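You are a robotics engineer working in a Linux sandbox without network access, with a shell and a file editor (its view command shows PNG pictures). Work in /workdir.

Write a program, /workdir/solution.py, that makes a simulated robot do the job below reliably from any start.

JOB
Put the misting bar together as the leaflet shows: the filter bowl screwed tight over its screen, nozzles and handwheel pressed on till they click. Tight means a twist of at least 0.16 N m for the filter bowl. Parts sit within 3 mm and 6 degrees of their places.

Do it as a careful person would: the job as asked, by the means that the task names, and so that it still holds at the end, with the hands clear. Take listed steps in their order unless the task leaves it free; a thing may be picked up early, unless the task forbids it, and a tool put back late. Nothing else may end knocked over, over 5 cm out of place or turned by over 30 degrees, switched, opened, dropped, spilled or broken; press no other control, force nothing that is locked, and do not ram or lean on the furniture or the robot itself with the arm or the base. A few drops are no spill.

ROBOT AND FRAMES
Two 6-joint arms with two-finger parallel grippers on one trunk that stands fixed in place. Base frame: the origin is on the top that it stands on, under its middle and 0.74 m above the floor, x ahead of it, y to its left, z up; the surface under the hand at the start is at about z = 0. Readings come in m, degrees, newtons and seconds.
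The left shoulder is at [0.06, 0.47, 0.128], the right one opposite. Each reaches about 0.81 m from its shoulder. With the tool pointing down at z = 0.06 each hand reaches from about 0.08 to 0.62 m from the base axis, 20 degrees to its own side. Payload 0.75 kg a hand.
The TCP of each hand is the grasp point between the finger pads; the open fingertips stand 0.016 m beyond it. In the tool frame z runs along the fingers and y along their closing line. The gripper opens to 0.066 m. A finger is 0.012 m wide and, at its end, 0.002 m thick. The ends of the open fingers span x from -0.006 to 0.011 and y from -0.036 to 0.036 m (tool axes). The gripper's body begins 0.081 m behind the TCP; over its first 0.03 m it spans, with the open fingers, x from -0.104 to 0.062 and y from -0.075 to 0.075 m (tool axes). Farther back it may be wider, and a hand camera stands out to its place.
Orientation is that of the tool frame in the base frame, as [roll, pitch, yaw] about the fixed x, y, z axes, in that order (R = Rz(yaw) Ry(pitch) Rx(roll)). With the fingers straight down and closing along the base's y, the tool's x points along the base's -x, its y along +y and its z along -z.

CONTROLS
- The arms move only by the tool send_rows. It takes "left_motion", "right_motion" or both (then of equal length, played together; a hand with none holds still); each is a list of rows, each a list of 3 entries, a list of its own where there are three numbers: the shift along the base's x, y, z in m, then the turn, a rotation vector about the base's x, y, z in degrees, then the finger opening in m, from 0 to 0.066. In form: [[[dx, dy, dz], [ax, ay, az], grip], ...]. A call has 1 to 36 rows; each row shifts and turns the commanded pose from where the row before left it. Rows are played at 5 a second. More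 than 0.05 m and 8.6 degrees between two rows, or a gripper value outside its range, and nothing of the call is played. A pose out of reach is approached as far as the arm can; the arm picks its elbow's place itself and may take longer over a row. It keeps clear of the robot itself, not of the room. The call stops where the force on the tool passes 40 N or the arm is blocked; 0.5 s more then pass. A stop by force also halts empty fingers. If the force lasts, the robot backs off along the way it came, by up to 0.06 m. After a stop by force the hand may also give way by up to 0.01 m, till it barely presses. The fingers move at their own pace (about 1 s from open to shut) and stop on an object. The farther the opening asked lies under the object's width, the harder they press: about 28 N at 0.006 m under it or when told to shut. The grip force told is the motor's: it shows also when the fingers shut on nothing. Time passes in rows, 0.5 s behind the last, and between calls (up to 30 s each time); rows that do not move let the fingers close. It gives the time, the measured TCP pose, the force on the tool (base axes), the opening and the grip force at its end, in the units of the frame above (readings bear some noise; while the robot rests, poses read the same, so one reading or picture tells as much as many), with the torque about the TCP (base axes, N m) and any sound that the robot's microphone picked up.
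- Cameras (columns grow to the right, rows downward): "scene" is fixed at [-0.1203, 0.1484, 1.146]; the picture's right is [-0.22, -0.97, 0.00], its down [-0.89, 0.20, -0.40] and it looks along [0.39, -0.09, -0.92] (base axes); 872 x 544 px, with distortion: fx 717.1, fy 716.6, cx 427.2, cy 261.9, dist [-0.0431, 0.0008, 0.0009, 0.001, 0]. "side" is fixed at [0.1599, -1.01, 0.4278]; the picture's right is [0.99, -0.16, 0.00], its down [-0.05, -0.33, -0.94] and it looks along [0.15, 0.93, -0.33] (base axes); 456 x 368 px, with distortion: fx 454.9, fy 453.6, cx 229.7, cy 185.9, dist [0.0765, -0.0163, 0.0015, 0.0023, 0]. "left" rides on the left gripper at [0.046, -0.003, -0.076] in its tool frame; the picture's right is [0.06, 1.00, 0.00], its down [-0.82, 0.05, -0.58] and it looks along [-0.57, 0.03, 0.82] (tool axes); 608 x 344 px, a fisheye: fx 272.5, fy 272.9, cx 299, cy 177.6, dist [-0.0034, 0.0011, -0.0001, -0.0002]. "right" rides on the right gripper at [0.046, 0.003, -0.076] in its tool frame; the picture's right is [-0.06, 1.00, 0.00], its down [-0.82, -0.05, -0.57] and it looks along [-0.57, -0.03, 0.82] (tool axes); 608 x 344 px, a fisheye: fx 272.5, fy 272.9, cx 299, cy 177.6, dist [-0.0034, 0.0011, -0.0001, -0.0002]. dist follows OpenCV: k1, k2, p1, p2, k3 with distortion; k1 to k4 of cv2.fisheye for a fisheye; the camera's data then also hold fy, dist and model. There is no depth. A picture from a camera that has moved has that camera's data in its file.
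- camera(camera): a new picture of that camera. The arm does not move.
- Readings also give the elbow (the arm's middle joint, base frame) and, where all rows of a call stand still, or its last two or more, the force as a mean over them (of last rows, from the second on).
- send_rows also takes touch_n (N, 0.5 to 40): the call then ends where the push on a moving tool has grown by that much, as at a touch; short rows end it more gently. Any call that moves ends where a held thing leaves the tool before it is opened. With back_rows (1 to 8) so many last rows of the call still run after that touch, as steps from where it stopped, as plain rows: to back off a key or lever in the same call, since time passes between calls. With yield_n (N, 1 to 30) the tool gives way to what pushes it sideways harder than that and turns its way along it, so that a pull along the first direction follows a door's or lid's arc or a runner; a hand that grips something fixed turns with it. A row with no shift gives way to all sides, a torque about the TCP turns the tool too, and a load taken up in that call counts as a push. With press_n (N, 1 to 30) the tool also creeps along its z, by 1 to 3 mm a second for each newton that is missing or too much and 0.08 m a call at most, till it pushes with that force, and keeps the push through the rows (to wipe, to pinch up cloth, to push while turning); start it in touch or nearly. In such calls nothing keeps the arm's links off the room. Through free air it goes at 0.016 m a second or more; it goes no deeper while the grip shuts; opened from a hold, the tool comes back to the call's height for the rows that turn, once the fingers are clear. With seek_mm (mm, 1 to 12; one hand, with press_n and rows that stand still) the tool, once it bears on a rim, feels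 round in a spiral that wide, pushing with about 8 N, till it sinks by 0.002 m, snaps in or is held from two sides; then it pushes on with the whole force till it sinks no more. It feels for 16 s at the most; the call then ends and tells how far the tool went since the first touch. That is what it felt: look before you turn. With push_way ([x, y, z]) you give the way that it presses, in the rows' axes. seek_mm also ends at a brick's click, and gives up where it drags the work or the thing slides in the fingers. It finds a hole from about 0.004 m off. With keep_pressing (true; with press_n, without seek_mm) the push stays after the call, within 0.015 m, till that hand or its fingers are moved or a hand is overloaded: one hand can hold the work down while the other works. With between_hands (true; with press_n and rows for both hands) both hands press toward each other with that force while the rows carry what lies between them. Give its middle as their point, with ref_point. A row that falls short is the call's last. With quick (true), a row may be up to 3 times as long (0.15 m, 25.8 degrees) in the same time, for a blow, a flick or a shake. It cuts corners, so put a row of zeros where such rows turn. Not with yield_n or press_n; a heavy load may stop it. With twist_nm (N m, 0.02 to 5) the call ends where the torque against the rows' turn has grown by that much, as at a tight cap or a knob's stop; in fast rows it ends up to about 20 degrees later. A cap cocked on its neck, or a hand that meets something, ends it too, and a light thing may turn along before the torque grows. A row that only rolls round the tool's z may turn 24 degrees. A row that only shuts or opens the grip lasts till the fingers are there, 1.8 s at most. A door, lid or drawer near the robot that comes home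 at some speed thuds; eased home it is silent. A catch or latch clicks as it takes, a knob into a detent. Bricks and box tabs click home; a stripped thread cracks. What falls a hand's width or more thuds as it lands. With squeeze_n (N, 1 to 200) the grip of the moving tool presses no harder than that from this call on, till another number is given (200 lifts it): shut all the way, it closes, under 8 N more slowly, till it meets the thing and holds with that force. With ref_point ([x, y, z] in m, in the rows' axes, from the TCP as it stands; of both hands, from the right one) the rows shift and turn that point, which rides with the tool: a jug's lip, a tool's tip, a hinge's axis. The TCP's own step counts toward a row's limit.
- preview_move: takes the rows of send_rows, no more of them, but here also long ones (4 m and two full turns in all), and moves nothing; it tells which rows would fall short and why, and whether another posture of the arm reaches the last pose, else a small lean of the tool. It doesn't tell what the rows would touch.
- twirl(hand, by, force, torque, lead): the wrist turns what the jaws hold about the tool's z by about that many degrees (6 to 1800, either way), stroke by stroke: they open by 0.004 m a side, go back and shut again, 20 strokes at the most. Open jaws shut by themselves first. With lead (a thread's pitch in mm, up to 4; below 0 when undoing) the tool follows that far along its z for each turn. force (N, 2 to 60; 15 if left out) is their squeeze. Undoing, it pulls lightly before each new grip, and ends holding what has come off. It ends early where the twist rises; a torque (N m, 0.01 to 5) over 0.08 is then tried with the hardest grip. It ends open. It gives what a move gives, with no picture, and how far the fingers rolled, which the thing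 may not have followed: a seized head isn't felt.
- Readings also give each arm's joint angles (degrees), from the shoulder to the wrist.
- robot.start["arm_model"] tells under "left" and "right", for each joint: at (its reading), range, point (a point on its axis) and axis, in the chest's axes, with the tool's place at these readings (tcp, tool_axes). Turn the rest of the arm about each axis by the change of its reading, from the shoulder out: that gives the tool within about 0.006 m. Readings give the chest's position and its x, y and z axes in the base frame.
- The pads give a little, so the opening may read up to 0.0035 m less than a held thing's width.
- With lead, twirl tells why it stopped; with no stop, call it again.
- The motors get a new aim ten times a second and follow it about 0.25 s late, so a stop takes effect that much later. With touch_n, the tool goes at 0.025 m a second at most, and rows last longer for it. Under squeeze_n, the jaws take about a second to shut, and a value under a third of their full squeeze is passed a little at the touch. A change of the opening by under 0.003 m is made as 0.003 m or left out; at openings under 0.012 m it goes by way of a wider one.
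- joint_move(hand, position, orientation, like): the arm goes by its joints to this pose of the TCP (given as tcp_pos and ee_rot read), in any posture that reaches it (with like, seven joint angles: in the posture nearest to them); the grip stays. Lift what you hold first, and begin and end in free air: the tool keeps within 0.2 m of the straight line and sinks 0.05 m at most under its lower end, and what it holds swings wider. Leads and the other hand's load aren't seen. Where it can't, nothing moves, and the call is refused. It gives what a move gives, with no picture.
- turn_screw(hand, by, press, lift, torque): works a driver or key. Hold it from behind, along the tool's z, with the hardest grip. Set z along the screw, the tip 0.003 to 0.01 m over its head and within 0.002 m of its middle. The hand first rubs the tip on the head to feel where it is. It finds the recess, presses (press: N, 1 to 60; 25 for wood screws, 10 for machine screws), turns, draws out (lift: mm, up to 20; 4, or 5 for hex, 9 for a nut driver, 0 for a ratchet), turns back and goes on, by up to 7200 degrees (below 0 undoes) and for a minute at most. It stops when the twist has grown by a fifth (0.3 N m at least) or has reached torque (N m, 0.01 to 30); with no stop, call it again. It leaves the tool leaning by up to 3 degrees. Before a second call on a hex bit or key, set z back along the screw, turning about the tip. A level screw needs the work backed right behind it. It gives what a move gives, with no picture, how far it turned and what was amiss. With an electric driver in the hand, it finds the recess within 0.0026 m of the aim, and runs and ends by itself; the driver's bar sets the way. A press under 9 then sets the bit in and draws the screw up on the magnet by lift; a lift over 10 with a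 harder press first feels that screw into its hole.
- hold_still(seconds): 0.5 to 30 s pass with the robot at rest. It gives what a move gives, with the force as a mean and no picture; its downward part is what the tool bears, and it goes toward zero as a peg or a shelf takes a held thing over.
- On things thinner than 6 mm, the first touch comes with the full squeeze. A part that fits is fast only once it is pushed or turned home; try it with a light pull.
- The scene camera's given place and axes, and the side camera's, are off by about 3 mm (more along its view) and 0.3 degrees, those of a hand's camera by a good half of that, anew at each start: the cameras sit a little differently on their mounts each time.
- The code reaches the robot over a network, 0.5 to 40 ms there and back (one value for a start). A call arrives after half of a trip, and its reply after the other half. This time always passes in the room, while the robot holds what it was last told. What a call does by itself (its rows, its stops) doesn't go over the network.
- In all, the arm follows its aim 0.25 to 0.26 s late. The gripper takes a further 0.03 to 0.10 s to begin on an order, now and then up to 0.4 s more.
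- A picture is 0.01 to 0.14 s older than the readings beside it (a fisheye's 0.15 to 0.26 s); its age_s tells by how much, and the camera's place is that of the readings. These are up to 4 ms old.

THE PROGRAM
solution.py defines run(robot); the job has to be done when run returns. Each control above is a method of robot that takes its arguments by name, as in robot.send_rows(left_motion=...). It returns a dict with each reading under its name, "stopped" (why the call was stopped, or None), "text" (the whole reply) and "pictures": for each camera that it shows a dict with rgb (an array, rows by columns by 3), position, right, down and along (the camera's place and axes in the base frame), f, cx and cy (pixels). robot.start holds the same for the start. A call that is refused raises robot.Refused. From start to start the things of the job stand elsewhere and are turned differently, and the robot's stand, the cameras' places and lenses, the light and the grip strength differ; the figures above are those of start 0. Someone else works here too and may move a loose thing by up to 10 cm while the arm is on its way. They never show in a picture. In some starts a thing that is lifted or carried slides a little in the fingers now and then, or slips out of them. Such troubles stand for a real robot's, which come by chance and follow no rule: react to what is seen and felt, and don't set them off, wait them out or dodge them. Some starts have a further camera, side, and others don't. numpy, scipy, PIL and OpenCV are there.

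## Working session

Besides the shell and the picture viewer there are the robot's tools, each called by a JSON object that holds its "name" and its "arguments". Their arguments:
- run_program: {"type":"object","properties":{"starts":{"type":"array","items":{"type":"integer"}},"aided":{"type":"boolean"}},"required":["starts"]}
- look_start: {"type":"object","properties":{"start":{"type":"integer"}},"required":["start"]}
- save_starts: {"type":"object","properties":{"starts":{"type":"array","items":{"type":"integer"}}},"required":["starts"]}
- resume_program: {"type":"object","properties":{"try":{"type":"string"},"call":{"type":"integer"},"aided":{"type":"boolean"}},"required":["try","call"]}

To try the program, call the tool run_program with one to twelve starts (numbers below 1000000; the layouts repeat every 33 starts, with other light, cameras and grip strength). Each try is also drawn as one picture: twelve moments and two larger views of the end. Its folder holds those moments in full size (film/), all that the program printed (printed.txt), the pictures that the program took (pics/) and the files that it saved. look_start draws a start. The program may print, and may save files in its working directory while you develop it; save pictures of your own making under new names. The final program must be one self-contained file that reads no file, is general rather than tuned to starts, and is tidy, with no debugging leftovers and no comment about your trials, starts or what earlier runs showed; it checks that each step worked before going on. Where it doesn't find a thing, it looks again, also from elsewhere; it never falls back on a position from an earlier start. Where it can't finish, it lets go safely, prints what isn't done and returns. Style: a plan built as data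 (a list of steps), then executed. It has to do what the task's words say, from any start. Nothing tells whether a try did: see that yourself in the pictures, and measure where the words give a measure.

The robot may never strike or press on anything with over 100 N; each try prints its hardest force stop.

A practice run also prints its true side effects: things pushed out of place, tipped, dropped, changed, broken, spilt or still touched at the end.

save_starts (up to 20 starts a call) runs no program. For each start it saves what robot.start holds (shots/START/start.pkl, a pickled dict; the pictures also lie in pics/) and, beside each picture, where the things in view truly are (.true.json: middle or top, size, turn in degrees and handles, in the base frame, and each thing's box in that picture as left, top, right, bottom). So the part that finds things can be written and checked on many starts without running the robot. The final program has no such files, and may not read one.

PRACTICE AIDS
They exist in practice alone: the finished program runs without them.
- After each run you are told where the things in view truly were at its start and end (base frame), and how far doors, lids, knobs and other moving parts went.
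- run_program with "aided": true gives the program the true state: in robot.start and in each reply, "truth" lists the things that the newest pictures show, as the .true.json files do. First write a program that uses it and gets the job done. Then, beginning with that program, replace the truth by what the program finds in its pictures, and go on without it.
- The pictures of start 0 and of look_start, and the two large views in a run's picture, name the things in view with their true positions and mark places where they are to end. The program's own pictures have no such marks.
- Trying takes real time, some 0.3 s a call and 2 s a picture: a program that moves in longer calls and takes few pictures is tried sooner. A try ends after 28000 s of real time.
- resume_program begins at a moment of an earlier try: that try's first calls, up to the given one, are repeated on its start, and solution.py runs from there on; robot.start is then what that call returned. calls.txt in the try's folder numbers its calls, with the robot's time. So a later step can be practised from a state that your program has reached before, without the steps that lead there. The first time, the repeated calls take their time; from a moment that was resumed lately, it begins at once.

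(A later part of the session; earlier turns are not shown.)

```bash
cd /workdir/dev && cat see.py
```

```text
from kinds import *
from log import *

TOP = np.array([[-0.125, -0.6], [0.71, 0.65]])
HUES = {RED: (2, 16, 0.42, 9), ORANGE: (37, 17, 0.39, 9), BRASS: (67, 14, 0.4, 9), BLUE: (-118, 28, 0.17, 9),
        WOOD: (44, 24, 0.16, 0.39)}


def within(area, X, margin=0.0):
    """Whether points lie over the rectangle between two corners."""
    return ((X[..., :2] > area[0] + margin) & (X[..., :2] < area[1] - margin)).all(-1)


def ramp(x, width):
    return np.clip(0.5 + x / width, 0, 1)


def shifted(T, shift):
    return pose(p=shift) @ T


def grow(mask, cells):
    return cv2.dilate(mask.astype(np.uint8), cv2.getStructuringElement(cv2.MORPH_ELLIPSE, (2 * cells + 1,) * 2)) > 0


def pixel_rays(view):
    """Rays through every third pixel, in the camera's frame."""
    if not hasattr(view, "coarse"):
        view.coarse = view.rays(np.stack(np.meshgrid(np.arange(1, view.w + 1, 3), np.arange(1, view.h + 1, 3)), -1))
    return view.coarse


def hide(view, solids=(), T=np.eye(4), balls=np.zeros((0, 4))):
    """Leave out of the picture what lies behind these solids and balls, whose frame is T in the camera's."""
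    rays, eye = pixel_rays(view), inv(T)[:3, 3]
    D, way = rays.reshape(-1, 3) @ T[:3, :3], balls[:, :3] - eye
    hidden = np.isfinite(cast(solids, eye, D)[0])
    hidden |= (D @ way.T > np.sqrt(np.maximum((way ** 2).sum(1) - balls[:, 3] ** 2, 0))).any(1)
    view.free[grow(np.kron(hidden.reshape(rays.shape[:2]), np.ones((3, 3))), 3)[:view.h, :view.w]] = 0
    view.slopes.clear()


def hide_fingers(view, hulls):
    """The same for the fingers, given in the camera's frame, with a narrow margin."""
    for hull in hulls:
        a, b = (hull.corners[i] for i in np.triu_indices(len(hull.corners), 1))
        X = np.vstack([a + (b - a) * t for t in np.linspace(0, 1, 5)])
        outline = cv2.convexHull(view.project(X[X[:, 2] > 0]).round().astype(np.int32))
        cv2.fillConvexPoly(view.free, outline, 0)
        cv2.polylines(view.free, [outline], True, 0, 4)
    view.slopes.clear()


def table_grey(view):
    """The colour in which a camera shows the grey table top."""
    D, eye = pixel_rays(view) @ view.given[:3, :3].T, view.given[:3, 3]
    seen = within(TOP, eye + D * eye[2] / np.maximum(-D[..., 2:], 1e-6))
    rgb = cv2.resize(view.img, seen.shape[::-1], interpolation=cv2.INTER_AREA)[seen]
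    tints = (rgb + 1) / (rgb.mean(1, keepdims=True) + 1)
    grey = np.median(tints, 0)
    for _ in range(3):
        grey = np.median(tints[np.argsort(np.abs(tints - grey).sum(1))[:len(tints) // 2]], 0)
    return grey


class Chart:
    """A picture, taken from the pose C, laid flat on the table between two corners."""

    def __init__(self, view, C, lo, hi, cell):
        x, y = (np.arange(a, b, cell) for a, b in zip(lo, hi))
        self.X = np.stack(np.meshgrid(x, y, [0.008], indexing="ij"), -1)[:, :, 0]
        self.view, self.eye, self.cell, self.maps = view, C[:3, 3], cell, {}
        self.uv = view.project(apply(inv(C), self.X))
        self.feat, self.known = sample(view.feat, self.uv), sample(view.free, self.uv) > 0.9

    def likeness(self, colour):
        """How much each cell looks like a colour, from 0 to 1. Small things count by how they stand out."""
        if colour not in self.maps:
            light, a, b = np.moveaxis(self.feat, 2, 0)
            strength, square = np.hypot(a, b), np.ones((25, 25), np.uint8)
            if colour == BLACK:
                around = cv2.morphologyEx(light * self.known, cv2.MORPH_CLOSE, square)
                like = ramp(around - light - 0.36, 0.3) * ramp(0.27 - strength, 0.1)
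            elif colour == WHITE:
                like = ramp(light - self.view.white + 0.17, 0.12) * ramp(0.2 - strength, 0.1)
            else:
                hue, spread, least, most = HUES[colour]
                off = np.abs(wrap(np.arctan2(b, a) - np.radians(hue)))
                like = ramp(spread - np.degrees(off), 10) * ramp(np.minimum(strength - least, most - strength), 0.1)
            if colour in (ORANGE, BLUE):
                tint, share = ((a + b) * np.exp(light - self.view.level), 0.36) if colour == ORANGE else (-a - b, 0.55)
                excess = cv2.morphologyEx(tint, cv2.MORPH_TOPHAT, square)
                core = cv2.blur(like * self.known * (excess > 0.25), (3, 3)) > 0.5
                peak = cv2.dilate(excess * core, np.ones((15, 15), np.uint8))
                like = ramp(excess / np.maximum(peak, 0.25) - share, 0.3) * (peak > 0)
            self.maps[colour] = np.float32(like * self.known * (within(TOP, self.X) | (colour == WHITE)))
        return self.maps[colour]

    def paint(self, solids, T, cells):
        """The colours that solids at the pose T would give to these cells."""
        X = self.X[cells]
        D = unit(X.reshape(-1, 3) - self.eye) @ T[:3, :3]
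        return cast(solids, apply(inv(T), self.eye), D)[1].reshape(X.shape[:-1])

    def match(self, sort, solids, T, slack):
        """Slide a thing across the chart by up to so many cells: how well its colours then agree, and its pose."""
        painted = self.paint(solids, T, np.s_[slack:-slack, slack:-slack])
        total = np.zeros((2 * slack + 1,) * 2)
        for colour in sort.colours:
            inside = painted == colour
            around = grow(inside, 6) & ~np.isin(painted, (CLEAR, MESH))
            hit, near = (cv2.matchTemplate(self.likeness(colour), np.float32(m), cv2.TM_CCORR) for m in (inside, around))
            shown = cv2.matchTemplate(np.float32(self.known), np.float32(inside), cv2.TM_CCORR)
            total += 2 * hit / (0.8 * shown + 0.2 * inside.sum() + near + 1) / len(sort.colours)
        step = (np.array(np.unravel_index(total.argmax(), total.shape)) - slack) * self.cell
        nearer = 1 - apply(T, sort.middle)[2] / self.eye[2]
        return total.max(), pose(p=np.r_[step * nearer, 0]) @ T


def cup_round(sort, T):
    """A riser stands only in a cup."""
    return CUP if sort is RISER and T[2, 2] > 0.9 else []


def promising(trials):
    """The best few of some (score, sort, pose) and the best at each other tilt, unless they score far worse."""
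    trials = sorted(trials, key=lambda trial: -trial[0])
    tilts = [(sort, round(T[2, 2], 2)) for _, sort, T in trials]
    return [trial for i, trial in enumerate(trials) if (i < 4 or tilts[i] not in tilts[:i]) and trial[0] > trials[0][0] - 0.2]


class Finder:
    """Looks for things in a picture taken from the pose C; floor gives the height of what they rest on."""

    def __init__(self, view, C, floor):
        self.view, self.C, self.eye, self.floor = view, C, C[:3, 3], floor

    def find(self, sorts, most, least):
        """Up to so many things of these sorts, which share their first colour, as (score, sort, pose), best first."""
        cell = max(1.5 * MM, min(sort.reach for sort in sorts) / 50)
        chart = Chart(self.view, self.C, *(self.view.area + [[0], [0.3 * (sorts[0] is LEAFLET)]]), cell)
        like, found = chart.likeness(sorts[0].colours[0]), []
        width = 0.06 if sorts[0] in (LEAFLET, BOARD) else 0.005
        for _ in range(2 * most + 2):
            density = cv2.GaussianBlur(like, (0, 0), width / cell)
            peak = np.unravel_index(density.argmax(), like.shape)
            if density[peak] < 0.1:
                break
            seed = chart.X[peak]
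            score, sort, T = self.examine(sorts, seed, cell)
            like = like * (np.linalg.norm(chart.X - seed, axis=2) > 2.5 * width)
            if score > least and within(TOP, apply(T, sort.middle), 0.08 * (sort is BOARD)):
                like = like * ~grow(chart.paint(sort.solids, T, np.s_[:]) != NONE, 3)
                found.append((score, sort, T))
        found.sort(key=lambda f: -f[0])
        middles = [apply(T, sort.middle) for _, sort, T in found]
        return [f for i, f in enumerate(found)
                if all(np.linalg.norm(middles[i] - other) > 0.012 for other in middles[:i])][:most]

    def shows(self, point):
        """Whether a point is in view and in the area that the picture is searched in."""
        uv = self.view.project(apply(inv(self.C), point[None]))
        return within(self.view.area, point, 0.03) and sample(self.view.free, uv)[0] > 0.5

    def cloth(self):
        """Rods over whatever large pale thing lies on the table."""
        chart = Chart(self.view, self.C, *TOP, 0.005)
        pale = cv2.blur(chart.likeness(WHITE), (7, 7)) > 0.5
        X = chart.X[::4, ::4][pale[::4, ::4]]
        X = X + (self.eye - X) * 0.03 / self.eye[2]
        return [rod(12, -30, 20, pose(p=x)) for x in X] if len(X) < 150 else []

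    def settled(self, sort, T):
        """The pose moved along the line of sight till the thing rests on the floor."""
        if not isinstance(sort, Kind):
            return T
        sight = apply(T, sort.middle) - self.eye
        for _ in range(2):
            X = apply(T, sort.skin)
            T = shifted(T, sight / sight[2] * ((0.008 if cup_round(sort, T) else self.floor(X)) - X[:, 2]).max())
        return T

    def uneven(self, sort, point):
        """Whether an edge of the floor runs under or beside a part at that point."""
        return np.ptp(self.floor(point + np.array([about_z(a)[:3, 0] for a in range(7)]) * (sort.reach + 0.004))) > 0.002

    def doubt(self, sort, T, shift=0.003, swing=8.0):
        """The covariance of a resting thing's pose: wide where the floor under it is uneven."""
        if not isinstance(sort, Kind):
            return doubt_about(sort.middle, [0.01, 0.01, swing / 2], [2 * shift, 2 * shift, 1e-5])
        uneven, lying = self.uneven(sort, apply(T, sort.middle)), abs(T[2, 2]) < 0.9
        tilt, rise = (9, 0.004) if uneven and not cup_round(sort, T) else (0.5 + 2 * lying, 0.0007)
        return doubt_about(sort.middle, [tilt, tilt, swing if lying else 0.01], [shift, shift, rise], T[:3, :3].T)

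    def follow(self, sort, T, cov, others=None, **how):
        """Fit a thing's edges near a pose: the score and the pose."""
        others = cup_round(sort, T) if others is None else others
        fit = locate(self.view, sort.solids, inv(self.C) @ T, cov, up=T[2, :3], others=others, **how)
        return fit.score, self.C @ fit.T

    def examine(self, sorts, seed, cell):
        """The sort and pose that best explain the colour round a point of the table."""
        sight, trials = (seed - self.eye) / (seed - self.eye)[2], []
        for sort in sorts:
            top = min(max(apply(T, sort.middle)[2] for T in sort.rests) + sort.reach, 0.7 * self.eye[2])
            stretch = np.linalg.norm(sight) / (1 - 0.7 * top / self.eye[2])
            slack = int(min(sort.reach * stretch * 0.9 / cell, 30))
            half = min(sort.reach * stretch, 100 * cell) + (slack + 6) * cell
            chart = Chart(self.view, self.C, seed[:2] - half, seed[:2] + half, cell)

            def match(T):
                score, T = chart.match(sort, sort.solids + cup_round(sort, T), self.settled(sort, T), slack)
                return score - min(0.4 * (T[2, 2] - sort.rests[0][2, 2]) ** 2, 0.1), sort, T

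            rests = sort.rests + (sort.propped if self.uneven(sort, seed) else [])
            rough = [match(shifted(T, (seed + sight * (apply(T, sort.middle)[2] - seed[2])) * [1, 1, 0])) for T in rests]
            trials += [match(T) for _, _, T in promising(rough)]
        results = []
        for colour_score, sort, T in promising(trials):
            T = self.settled(sort, T)
            edge_score, T = self.follow(sort, T, self.doubt(sort, T), tries=1, draws=400)
            results.append(((colour_score + edge_score) / 2, sort, T))
            TRACE.append((sort.name, round(T[2, 2], 1), round(colour_score, 2), round(edge_score, 2)))  #dbg
        return max(results, key=lambda r: r[0])
```

```bash
cd /workdir/dev && cat job.py
```

```text
from grasp import *

SQUEEZE = {SCREEN: 15, BOWL: 20}
TIGHT = 0.28


class Seat:
    """Where a part belongs, in the pipe's frame (mm). The part meets it so much higher (entry) and is sighted from
    higher still (hover). It is pushed down with up to so many newtons (force), or fewer while it is on the rim, and
    the fingers may then slide along it (give). It may stand on another seat's part (base)."""

    def __init__(self, name, kind, x, z, entry, hover, force, rim=15, give=1.5, clicks=False, base=None):
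        self.name, self.kind, self.T, self.clicks, self.base = name, kind, at(x, 0, z), clicks, base
        self.entry, self.hover, self.give, self.force, self.rim = entry * MM, hover * MM, give * MM, force, rim


WHEEL_SEAT = Seat("the handwheel", WHEEL, STEM, 66.5, 12, 38, 34, clicks=True)
SCREEN_SEAT = Seat("the filter screen", SCREEN, HEAD, 56.5, 11, 33, 9)
THREAD = Seat("the filter bowl", BOWL, HEAD, 65, 10, 67, 4, give=5)
BOWL_SEAT = Seat("the tight filter bowl", BOWL, HEAD, 56.5, 12, 75, 0)
RISER_SEATS = [Seat("riser %d" % (i + 1), RISER, x, 47, 23, 42, 27, give=9) for i, x in enumerate(SOCKETS)]
NOZZLE_SEATS = [Seat("nozzle %d" % (i + 1), NOZZLE, x, 127, 10.5, 30, 34, rim=9, clicks=True, base=RISER_SEATS[i])
                for i, x in enumerate(SOCKETS)]


def seat_point(bench, seat):
    return apply(bench.gauge.pipe() @ seat.T, seat.kind.middle)


def fits(opening, grip):
    return abs(opening / MM - grip.width + 1) < 4


def check_grip(arm):
    if not fits(arm.opening, arm.held.grip):
        raise Trouble("the %s has slipped" % arm.held.kind.name)


def take(bench, part, grasp, doubt):
    """Sight a part from just before it, go in and close the fingers on it."""
    arm, kind, failures = grasp.arm, part.kind, len(bench.mishaps_near(part.middle))
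    bench.reach(arm, backed(part.T @ grasp.G, stand_off(kind, grasp.G)))
    for again in (False, True):
        view = hand_picture(bench, arm)
        look, before = finder(bench, view), part.middle
        score, part.T = look.follow(kind, part.T, doubt(look))
        say('    pre', where(part), score, (part.middle - before) * 1000, keep('pre', view, bench, (kind, part.T)))  #dbg
        if score < max(SURE[kind] - 0.08 * (1 + failures), 0.22):
            raise Trouble("the %s is not where it was" % kind.name)
        if again or np.linalg.norm(part.middle - before) < 5 * MM:
            break
        arm.slide(backed(part.T @ grasp.G, stand_off(kind, grasp.G)))
    T = part.T @ grasp.G
    arm.fingers_to(grasp.opening)
    arm.slide(backed(T, 0.008 + kind.radius * abs(grasp.G[2, 0]) / 2), step=0.009)
    arm.settle(PAD, T[:3, 2], 1.5 * MM)
    arm.slide(T, step=0.005)
    st(arm, 'at grasp')  #dbg
    if np.linalg.norm(arm.miss(PAD)) < 6 * MM:
        arm.fingers_to(0, squeeze_n=SQUEEZE.get(kind, 200))
    st(arm, 'shut')  #dbg
    if not arm.grip and fits(arm.opening, grasp.grip):
        arm.held = between_pads(Part(kind, inv(arm.tool) @ part.T), grasp.grip)
        if mark_held(bench, arm) or failures > 1:
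            return
    arm.held = None
    arm.fingers_to(grasp.opening)
    arm.slide(backed(T, stand_off(kind, grasp.G)))
    raise Trouble("the fingers did not get round the %s as they should" % kind.name)


def between_pads(part, grip):
    """The pads have set the part midway between them, and its axis parallel or square to them."""
    middle, axis = apply(part.T, UP * grip.height * MM), part.T[:3, 2]
    R = turn(np.cross(axis, unit(axis * ([0, 1, 0] if grip.by_ends else [1, 0, 1])))) @ part.T[:3, :3]
    part.T, part.grip = pose(R, middle * [1, 0, 1] - R[:, 2] * grip.height * MM), grip
    return part


def draw_out(bench, part):
    """Pinch a part whichever way there is room for the hand, and draw it toward the open."""
    arm, T, way, opening = best_pinch(bench, part)
    say('  draw out', arm.name, way, T[:3, 2])  #dbg
    bench.reach(arm, backed(T, 0.05))
    arm.fingers_to(opening)
    arm.slide(T, step=0.006)
    arm.fingers_to(0, squeeze_n=12)
    for shift in (UP * 0.012, UP * 0.012 + way, UP * 2 * MM + way):
        arm.slide(shifted(T, shift), step=0.006)
    arm.fingers_to(opening)
    arm.slide(backed(arm.target, 0.05))


def pick(bench, seat):
    """Find a loose part for the seat and lift it."""
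    if not bench.lying(seat.kind):
        search(bench, {seat.kind: 1})
    if not bench.lying(seat.kind):
        raise Trouble("no loose %s is to be seen" % seat.kind.name)
    part = min(bench.lying(seat.kind), key=lambda part: len(bench.mishaps_near(part.middle)) - part.score)
    grasp = None
    try:
        part = look_closely(bench, bench.nearest_arms(part.middle)[0], part)
        grasp = best_grasp(bench, part, seat)
        if grasp is None:
            draw_out(bench, part)
            raise Trouble("the %s lay where it could not be grasped" % part.kind.name)
        say('  grasp', where(part), grasp.arm.name, grasp.cost, 'slant %.0f' % np.degrees(np.arctan2(-grasp.G[2, 0], -grasp.G[2, 2])), grasp.opening * 1000)  #dbg
        take(bench, part, grasp, lambda look: look.doubt(part.kind, part.T, 0.002, 4))
    except Trouble:
        bench.mishaps.append(pose((part.T @ grasp.G)[:3, :3] if grasp else np.eye(3), part.middle))
        raise
    bench.loose.remove(part)
    if cup_round(part.kind, part.T):
        bench.cups.append(rod(13, 0, 16, part.T))
    arm = grasp.arm
    arm.slide(shifted(arm.target, UP * 0.025), step=0.006)
    check_grip(arm)
    return arm


def draw_back(bench, arm, grip, distance):
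    """Open the fingers from a grip and draw them back along their length, as far as the arm can."""
    arm.held = None
    arm.fingers_to(let_go_width(grip))
    for T in (backed(arm.target, share * distance) for share in (1, 0.7, 0.4)):
        if arm.chain.inverse(T)[1][0] > 0:
            arm.slide(T, step=0.009)
            break
    bench.spread(arm)


def let_go(bench, arm):
    draw_back(bench, arm, arm.held.grip, stand_off(arm.held.kind, inv(arm.held.T)))


def set_down(bench, arm, owner):
    """Put the held part where the owner can take it."""
    part, rest = arm.held, best_rest(bench, arm, owner)
    say('  set down', where(Part(part.kind, rest)))  #dbg
    bench.reach(arm, shifted(rest, UP * 0.035) @ inv(part.T))
    sight_held(bench, arm, hand_picture(bench, arm))
    arm.slide(shifted(rest, UP * 0.011) @ inv(part.T))
    arm.settle(apply(part.T, part.kind.middle), near=1.5 * MM)
    for height in (7, 3, -1):
        if upward_force(arm) < 6:
            arm.slide(shifted(rest, UP * height * MM) @ inv(part.T), step=0.003)
    bench.loose.append(Part(part.kind, rest))
    let_go(bench, arm)


def hand_over(bench, giver):
    """Pass a part that is held by its foot to the other hand."""
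    part, (P, grasp) = giver.held, best_meeting(bench, giver)
    bench.reach(giver, P @ inv(part.T))
    sight_held(bench, giver, hand_picture(bench, giver))
    take(bench, Part(part.kind, giver.tool @ part.T), grasp, lambda look: doubt_about(part.kind.middle, [3, 3, 0.01], 0.003))
    let_go(bench, giver)
    bench.park(giver)
    check_grip(grasp.arm)


def fetch(bench, seat):
    """Get a part into a hand in such a way that it can be seated: that arm, and the part's pose on the seat."""
    for _ in range(5):
        arm = next((arm for arm in bench.arms if arm.held), None) or pick(bench, seat)
        G = inv(arm.held.T)
        cost = rate_seating(bench, arm, seat, arm.held.grip, G) + bench.rng.random(len(SPINS)) * 0.3 * bench.tries
        say('  seating', arm.name, cost.min())  #dbg
        if cost.min() < DETOUR + 1 + 0.3 * bench.tries and arm.held.score > 0:
            return arm, seat.T @ SPINS[cost.argmin()]
        if min(arm.held.grip.slants) > 135 and arm.held.score > 0:
            hand_over(bench, arm)
        else:
            set_down(bench, arm, bench.nearest_arms(seat_point(bench, seat))[0])
    raise Trouble("no grasp lets %s be seated" % seat.name)


def line_up(bench, arm, seat, place):
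    """Sight the part and the pipe from above the seat, and stop just over it. Gives the tool's pose when seated."""
    part = arm.held

    def seated():
        return bench.gauge.pipe() @ place @ inv(part.T)

    for _ in range(4):
        before, view = seated(), hand_picture(bench, arm)
        check_grip(arm)
        if not sight_held(bench, arm, view) and bench.tries < 4:
            part.score = 0
            raise Trouble("the %s has shifted in the fingers" % part.kind.name)
        check_pipe(bench, view)
        change = gap(before, seated())
        if np.linalg.norm(change[3:]) < 3 * MM and np.linalg.norm(change[:3]) < np.radians(4):
            break
        arm.slide(shifted(seated(), UP * seat.hover))
    arm.slide(shifted(seated(), UP * (seat.entry + 4 * MM)), step=0.006)
    arm.settle(part.T[:3, 3])
    st(arm, 'lined up')  #dbg
    return seated()


def upward_force(arm):
    return arm.reply[arm.name + "_ft_force"][2]


def bear_down(arm, seat, T, point):
    """Push straight down toward the tool's pose T, ever harder, following the part as it sinks. Gives how high that
    point of the tool ended, and whether the part went home: with a click, or else by bearing the full push down there."""
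    def height():
        return (apply(arm.tool, point) - apply(T, point))[2]

    clicks, opening, push, aim, borne = arm.clicks, arm.opening, 0, seat.entry - 2.5 * MM, False
    try:
        while push < 52 and height() > -seat.give - 3 * MM:
            before = height()
            aim = min(aim, before - 3 * MM)
            arm.slide(shifted(T, UP * aim), step=0.004, push=-UP * push)
            force, stuck = upward_force(arm), before - height() < 0.8 * MM
            say('      push', push, 'h', height() * 1000, 'side', (apply(arm.tool, point) - apply(T, point))[:2] * 1000, np.array(arm.reply[arm.name + '_ft_force']), 'open', arm.opening * 1000)  #dbg
            borne = stuck and max(force, push - 12) > seat.force
            on_rim = stuck and force > seat.rim and height() > seat.entry - 0.5 * MM
            shifting = abs(arm.opening - opening) > 1.5 * MM or not stuck and force > 15 and height() < -seat.give
            if borne or arm.held and (on_rim or shifting) or seat.clicks and arm.clicks > clicks:
                break
            if stuck or before - height() < 3 * MM and force > 5:
                push += np.clip(seat.force + 2 - force, 2 * stuck, 7 if force < 15 else 5)
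    except Trouble:
        borne = True
    low, clicked = height(), seat.clicks and arm.clicks > clicks
    arm.slide(shifted(T, UP * low), step=0.02)
    return low, clicked or borne and -seat.give - 2 * MM < low < 2.5 * MM and not (seat.clicks and arm.held)


def stands_in(bench, arm, seat):
    """Whether the held part, wherever a push has made it slide in the fingers, is straight and well down on its seat."""
    seen = seat.force < 12 or sight_held(bench, arm, hand_picture(bench, arm))
    offset = inv(bench.gauge.pipe() @ seat.T) @ arm.tool @ arm.held.T
    return seen and offset[2, 2] > 0.98 and -4 * MM < offset[2, 3] < seat.entry - 3 * MM


def comes_free(bench, arm, seat):
    """Lift the held part a little, and push it back if it turns out to be stuck or to take its base along."""
    T = arm.target
    for lift in (3, 6, 9, 12):
        arm.slide(shifted(T, UP * lift * MM))
        st(arm, 'lift %d' % lift)  #dbg
        if upward_force(arm) < -7:
            break
    else:
        if seat.base is None:
            return True
        view = hand_picture(bench, arm)
        down, raised = (sight_seat(bench, view, seat.base, high) for high in (0, 12 * MM))
        if down[0] > raised[0] and down[1][2, 3] < 5 * MM:
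            return True
    arm.slide(T, push=-UP * 12)
    arm.slide(T)
    return False


def insert(bench, seat, arm, place):
    """Bring the held part onto its seat, push it down and let go."""
    part = arm.held
    bench.reach(arm, shifted(bench.gauge.pipe() @ place @ inv(part.T), UP * seat.hover))
    for _ in range(3):
        T = line_up(bench, arm, seat, place)
        bench.begun.add(seat)
        try:
            height, home = bear_down(arm, seat, T, part.T[:3, 3])
            entered = home or height < seat.entry - 0.5 * MM
            stays = entered and (home or stands_in(bench, arm, seat) or not comes_free(bench, arm, seat))
        except Trouble:
            home, stays = False, True
        if stays:
            bench.fitted[seat] = Part(seat.kind, seat.T)
            if home:
                bench.home.add(seat)
            return let_go(bench, arm)
        arm.slide(shifted(T, UP * seat.hover), step=0.006)
        if height < -seat.give - 3 * MM:
            break
    check_grip(arm)
    set_down(bench, arm, arm)
    raise Trouble("%s does not go onto its seat" % seat.name)


def press(bench, seat, high):
    """Press a part that stands so much too high home, with the fingertips on its top. Whether it went home."""
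    kind, tip = seat.kind, np.array([3, 0, 16.3]) * MM
    opening, options = 0.019 * (kind is SCREEN), []
    for arm in bench.arms:
        for slant in (0, -15, -30):
            T = bench.gauge.pipe() @ seat.T @ SPINS @ hold(Grip(kind.length / MM, 0, (), 16.3), slant)
            cost = rate_poses(bench, arm, [T, shifted(T, UP * 0.06)], hand_balls(opening), bench.obstacles(arm, seat, True))
            far = np.linalg.norm(T[0, :3, 3] - arm.chain.shoulder)
            options.append((cost.min() - slant / 15 + 2 * far, arm, inv(bench.gauge.pipe()) @ T[cost.argmin()]))
    cost, arm, place = min(options, key=lambda option: option[0])
    if not np.isfinite(cost):
        raise Trouble("%s cannot be reached" % seat.name)
    bench.reach(arm, shifted(bench.gauge.pipe() @ place, UP * 0.06))
    check_pipe(bench, hand_picture(bench, arm))
    T = bench.gauge.pipe() @ place
    arm.fingers_to(opening, squeeze_n=10)
    arm.slide(shifted(T, UP * (max(high, 0) + 7 * MM)))
    arm.settle(tip)
    height, home = bear_down(arm, seat, T, tip)
    arm.slide(shifted(T, UP * 0.06))
    bench.spread(arm)
    return home and height > -4 * MM


def views_of(bench, point, distance):
    """Hand cameras' pictures of a point: from where a hand is if it is near, then aslant from several sides."""
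    arms = [arm for arm in bench.nearest_arms(point) if not arm.held]
    for arm in arms:
        if np.linalg.norm(apply(inv(arm.tool), point) - UP * 0.09) < 0.06:
            yield hand_picture(bench, arm)
    for twist in (0, 45, -45):
        view = look_at(bench, arms, point, distance, twist=twist, lean=35)
        if view is not None:
            yield view


def height_on_seat(bench, view, seat):
    """How far a picture shows the seat's part to stand too high, or None if it does not show it there."""
    for share in (0.1, 0.7):
        score, offset = sight_seat(bench, view, seat, share * seat.entry)
        if score > 0.45 and offset[2, 2] > np.cos(np.radians(5)) and np.linalg.norm(offset[:2, 3]) < 3 * MM:
            return offset[2, 3]
    return None


def is_home(bench, seat, high):
    """Whether a part that shows so much too high is home. One that clicks must also have been felt to go home."""
    if high is None:
        return False
    return seat is THREAD or high < 3 * MM and seat in bench.home or high < 1.5 * MM and not seat.clicks


def inspect(bench, seat):
    """How far the seat's part stands too high, or None if none is there. Unless it is home, a second view is taken."""
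    heights = []
    for view in views_of(bench, seat_point(bench, seat), 0.06 + 0.5 * seat.kind.length):
        check_pipe(bench, view)
        heights += [high for high in [height_on_seat(bench, view, seat)] if high is not None]
        if len(heights) > 1 or heights and is_home(bench, seat, heights[0]):
            break
    return min(heights) if heights else None


def fit(bench, seat):
    """Put a part on its seat and home, going on from wherever an earlier attempt got to."""
    hands_free = not any(arm.held for arm in bench.arms)
    high = inspect(bench, seat) if seat in bench.begun and hands_free else None
    if high is None:
        bench.forget(seat)
        if seat.base and seat in bench.begun and hands_free:
            fit(bench, seat.base)
        insert(bench, seat, *fetch(bench, seat))
        high = inspect(bench, seat)
    bench.fitted[seat] = Part(seat.kind, seat.T)
    if not is_home(bench, seat, high) and seat is not THREAD:
        if press(bench, seat, seat.entry if high is None else high):
            bench.home.add(seat)
        high = inspect(bench, seat)
    if not is_home(bench, seat, high):
        if high is None:
            bench.forget(seat)
        raise Trouble("%s is not home on its seat" % seat.name)


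def twist(arm):
    """The torque that the tool meets against a turn about its z."""
    return -arm.tool[:3, 2] @ arm.reply[arm.name + "_ft_torque"]


def regrip(arm, T, roll, squeeze):
    """Open the fingers round the bowl, turn the wrist back to this angle and close them again. Gives the twist that
    is read while the wrist turns freely."""
    arm.fingers_to(0.055)
    arm.regain_aim()
    arm.slide(T @ about_z(gap(T, arm.target)[2]), rest=0)
    arm.roll(roll - 6 - np.degrees(arm.goal[5]) * arm.chain.sense, rest=0)
    arm.roll(6, 3)
    free = twist(arm)
    arm.settle(np.zeros(3), near=1.3 * MM)
    arm.fingers_to(0, squeeze_n=squeeze)
    st(arm, 'regrip %.2f' % free)  #dbg
    if not fits(arm.opening, BOWL.grips[0]):
        raise Trouble("the fingers did not close on the filter bowl as they should")
    return free


def run_down(arm, T):
    """One light stroke; whether the bowl came to a stop in it."""
    regrip(arm, T, -135, 12)
    arm.slide(arm.target, push=-UP * 3, rest=0)
    try:
        arm.roll(270, twist_nm=0.1)
    except Trouble as stop:  #dbg
        say('     stop', stop, twist(arm), np.degrees(arm.q[5]))  #dbg
        return True  #dbg
    except Trouble:
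        return True
    say('     stroke', twist(arm))  #dbg
    return False


def turn_tight(arm, T):
    """One slow stroke with the hardest grip; whether it made the bowl tight."""
    free, twists = regrip(arm, T, -45, 200), [0]
    arm.slide(arm.target, push=-UP * 6, rest=0)
    while len(twists) < 25 and np.mean(twists[-2:]) < TIGHT:
        arm.roll(4, 2)
        twists.append(twist(arm) - free)
    say('     turn', np.array(twists))  #dbg
    return np.mean(twists[-2:]) >= TIGHT


def tighten(bench):
    """Screw the bowl down till it stops, then turn it on till it is tight, and see that it is down on its seat."""
    bench.forget(BOWL_SEAT)
    if bench.tries and inspect(bench, BOWL_SEAT) is None:
        fit(bench, THREAD)
    bench.fitted[THREAD] = Part(BOWL, THREAD.T)
    arm, G = bench.nearest_arms(seat_point(bench, THREAD))[0], hold(BOWL.grips[0], 0, aside=0)
    places = THREAD.T @ SPINS @ G
    place = places[np.abs(arm.chain.inverse(bench.gauge.pipe() @ places)[0][:, 5]).argmin()]
    bench.reach(arm, backed(bench.gauge.pipe() @ place, stand_off(BOWL, G)))
    check_pipe(bench, hand_picture(bench, arm))
    T = bench.gauge.pipe() @ place
    arm.slide(T, step=0.009)
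    sunk = (shifted(T, -UP * min(2 * stroke, 8) * MM) for stroke in range(12))
    tight = any(run_down(arm, low) and turn_tight(arm, low) for low in sunk)
    arm.slide(arm.target, rest=0)
    draw_back(bench, arm, BOWL.grips[0], stand_off(BOWL, G))
    if not tight:
        raise Trouble("the filter bowl does not get tight")
    bench.fitted[BOWL_SEAT] = Part(BOWL, BOWL_SEAT.T)
    bench.home.add(BOWL_SEAT)
    del bench.fitted[THREAD]
    if not is_home(bench, BOWL_SEAT, inspect(bench, BOWL_SEAT)):
        raise Trouble("the filter bowl is not down on its seat")


def check_all(bench):
    """See from afar that the parts are still in their places, and attend to any that is in doubt."""
    view = overview(bench)
    for seat in [WHEEL_SEAT, BOWL_SEAT] + NOZZLE_SEATS:
        high = height_on_seat(bench, view, seat)
        if high is None or high > 3 * MM:
            if seat is not BOWL_SEAT:
                fit(bench, seat)
            elif inspect(bench, seat) is None:
                raise Trouble("the filter bowl is no longer on its seat")


def clear_hands(bench):
    """Set down whatever is held and draw both arms back."""
    for arm in bench.arms:
        if arm.held:
            set_down(bench, arm, arm)
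        bench.park(arm)


def recover(bench):
    """Free the fingers, see what they still hold and look over the table again."""
    for arm in bench.arms:
        if arm.held and arm.opening < 2.5 * MM:
            arm.held = None
        elif arm.held and not fits(arm.opening, arm.held.grip):
            arm.held.grip, arm.held.score = arm.held.kind.grips[0]._replace(width=arm.opening / MM + 1), 0
        if not arm.held and arm.grip < arm.opening - MM:
            arm.fingers_to(arm.opening + 0.012)
    survey(bench)


Step = namedtuple("Step", "title action arguments", defaults=[()])
PLAN = [Step("look over the table", survey),
        *[Step("learn the %s arm's errors" % name, calibrate, (name,)) for name in HANDS],
        Step("find the parts", search, (STOCK,)),
        Step("press the handwheel on", fit, (WHEEL_SEAT,)),
        Step("put the screen into the filter head", fit, (SCREEN_SEAT,)),
        Step("put the bowl over the screen", fit, (THREAD,)),
        Step("screw the bowl tight", tighten),
        *[Step("push %s into its socket" % seat.name, fit, (seat,)) for seat in RISER_SEATS],
        *[Step("press %s on" % seat.name, fit, (seat,)) for seat in NOZZLE_SEATS],
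        Step("check the finished bar", check_all),
        Step("draw the hands back", clear_hands)]


def carry_out(bench, step, attempts=10):
    """Try a step till it has worked; otherwise give the last trouble."""
    for bench.tries in range(attempts):
        say('STEP', step.title, bench.tries, '(real %d s)' % (time.time() - T0))  #dbg
        try:
            if bench.tries:
                recover(bench)
            step.action(bench, *step.arguments)
            return None
        except Trouble as trouble:
            say('TROUBLE', trouble)  #dbg
            reason = str(trouble)
    return reason


def run(robot):
    bench = Bench(robot)
    for i, step in enumerate(PLAN):
        reason = carry_out(bench, step)
        if reason:
            carry_out(bench, Step("let go", clear_hands), 3)
            print("Stopped: %s. Not done: %s." % (reason, "; ".join(left.title for left in PLAN[i:])))
            return
    print("The misting bar is put together.")
```

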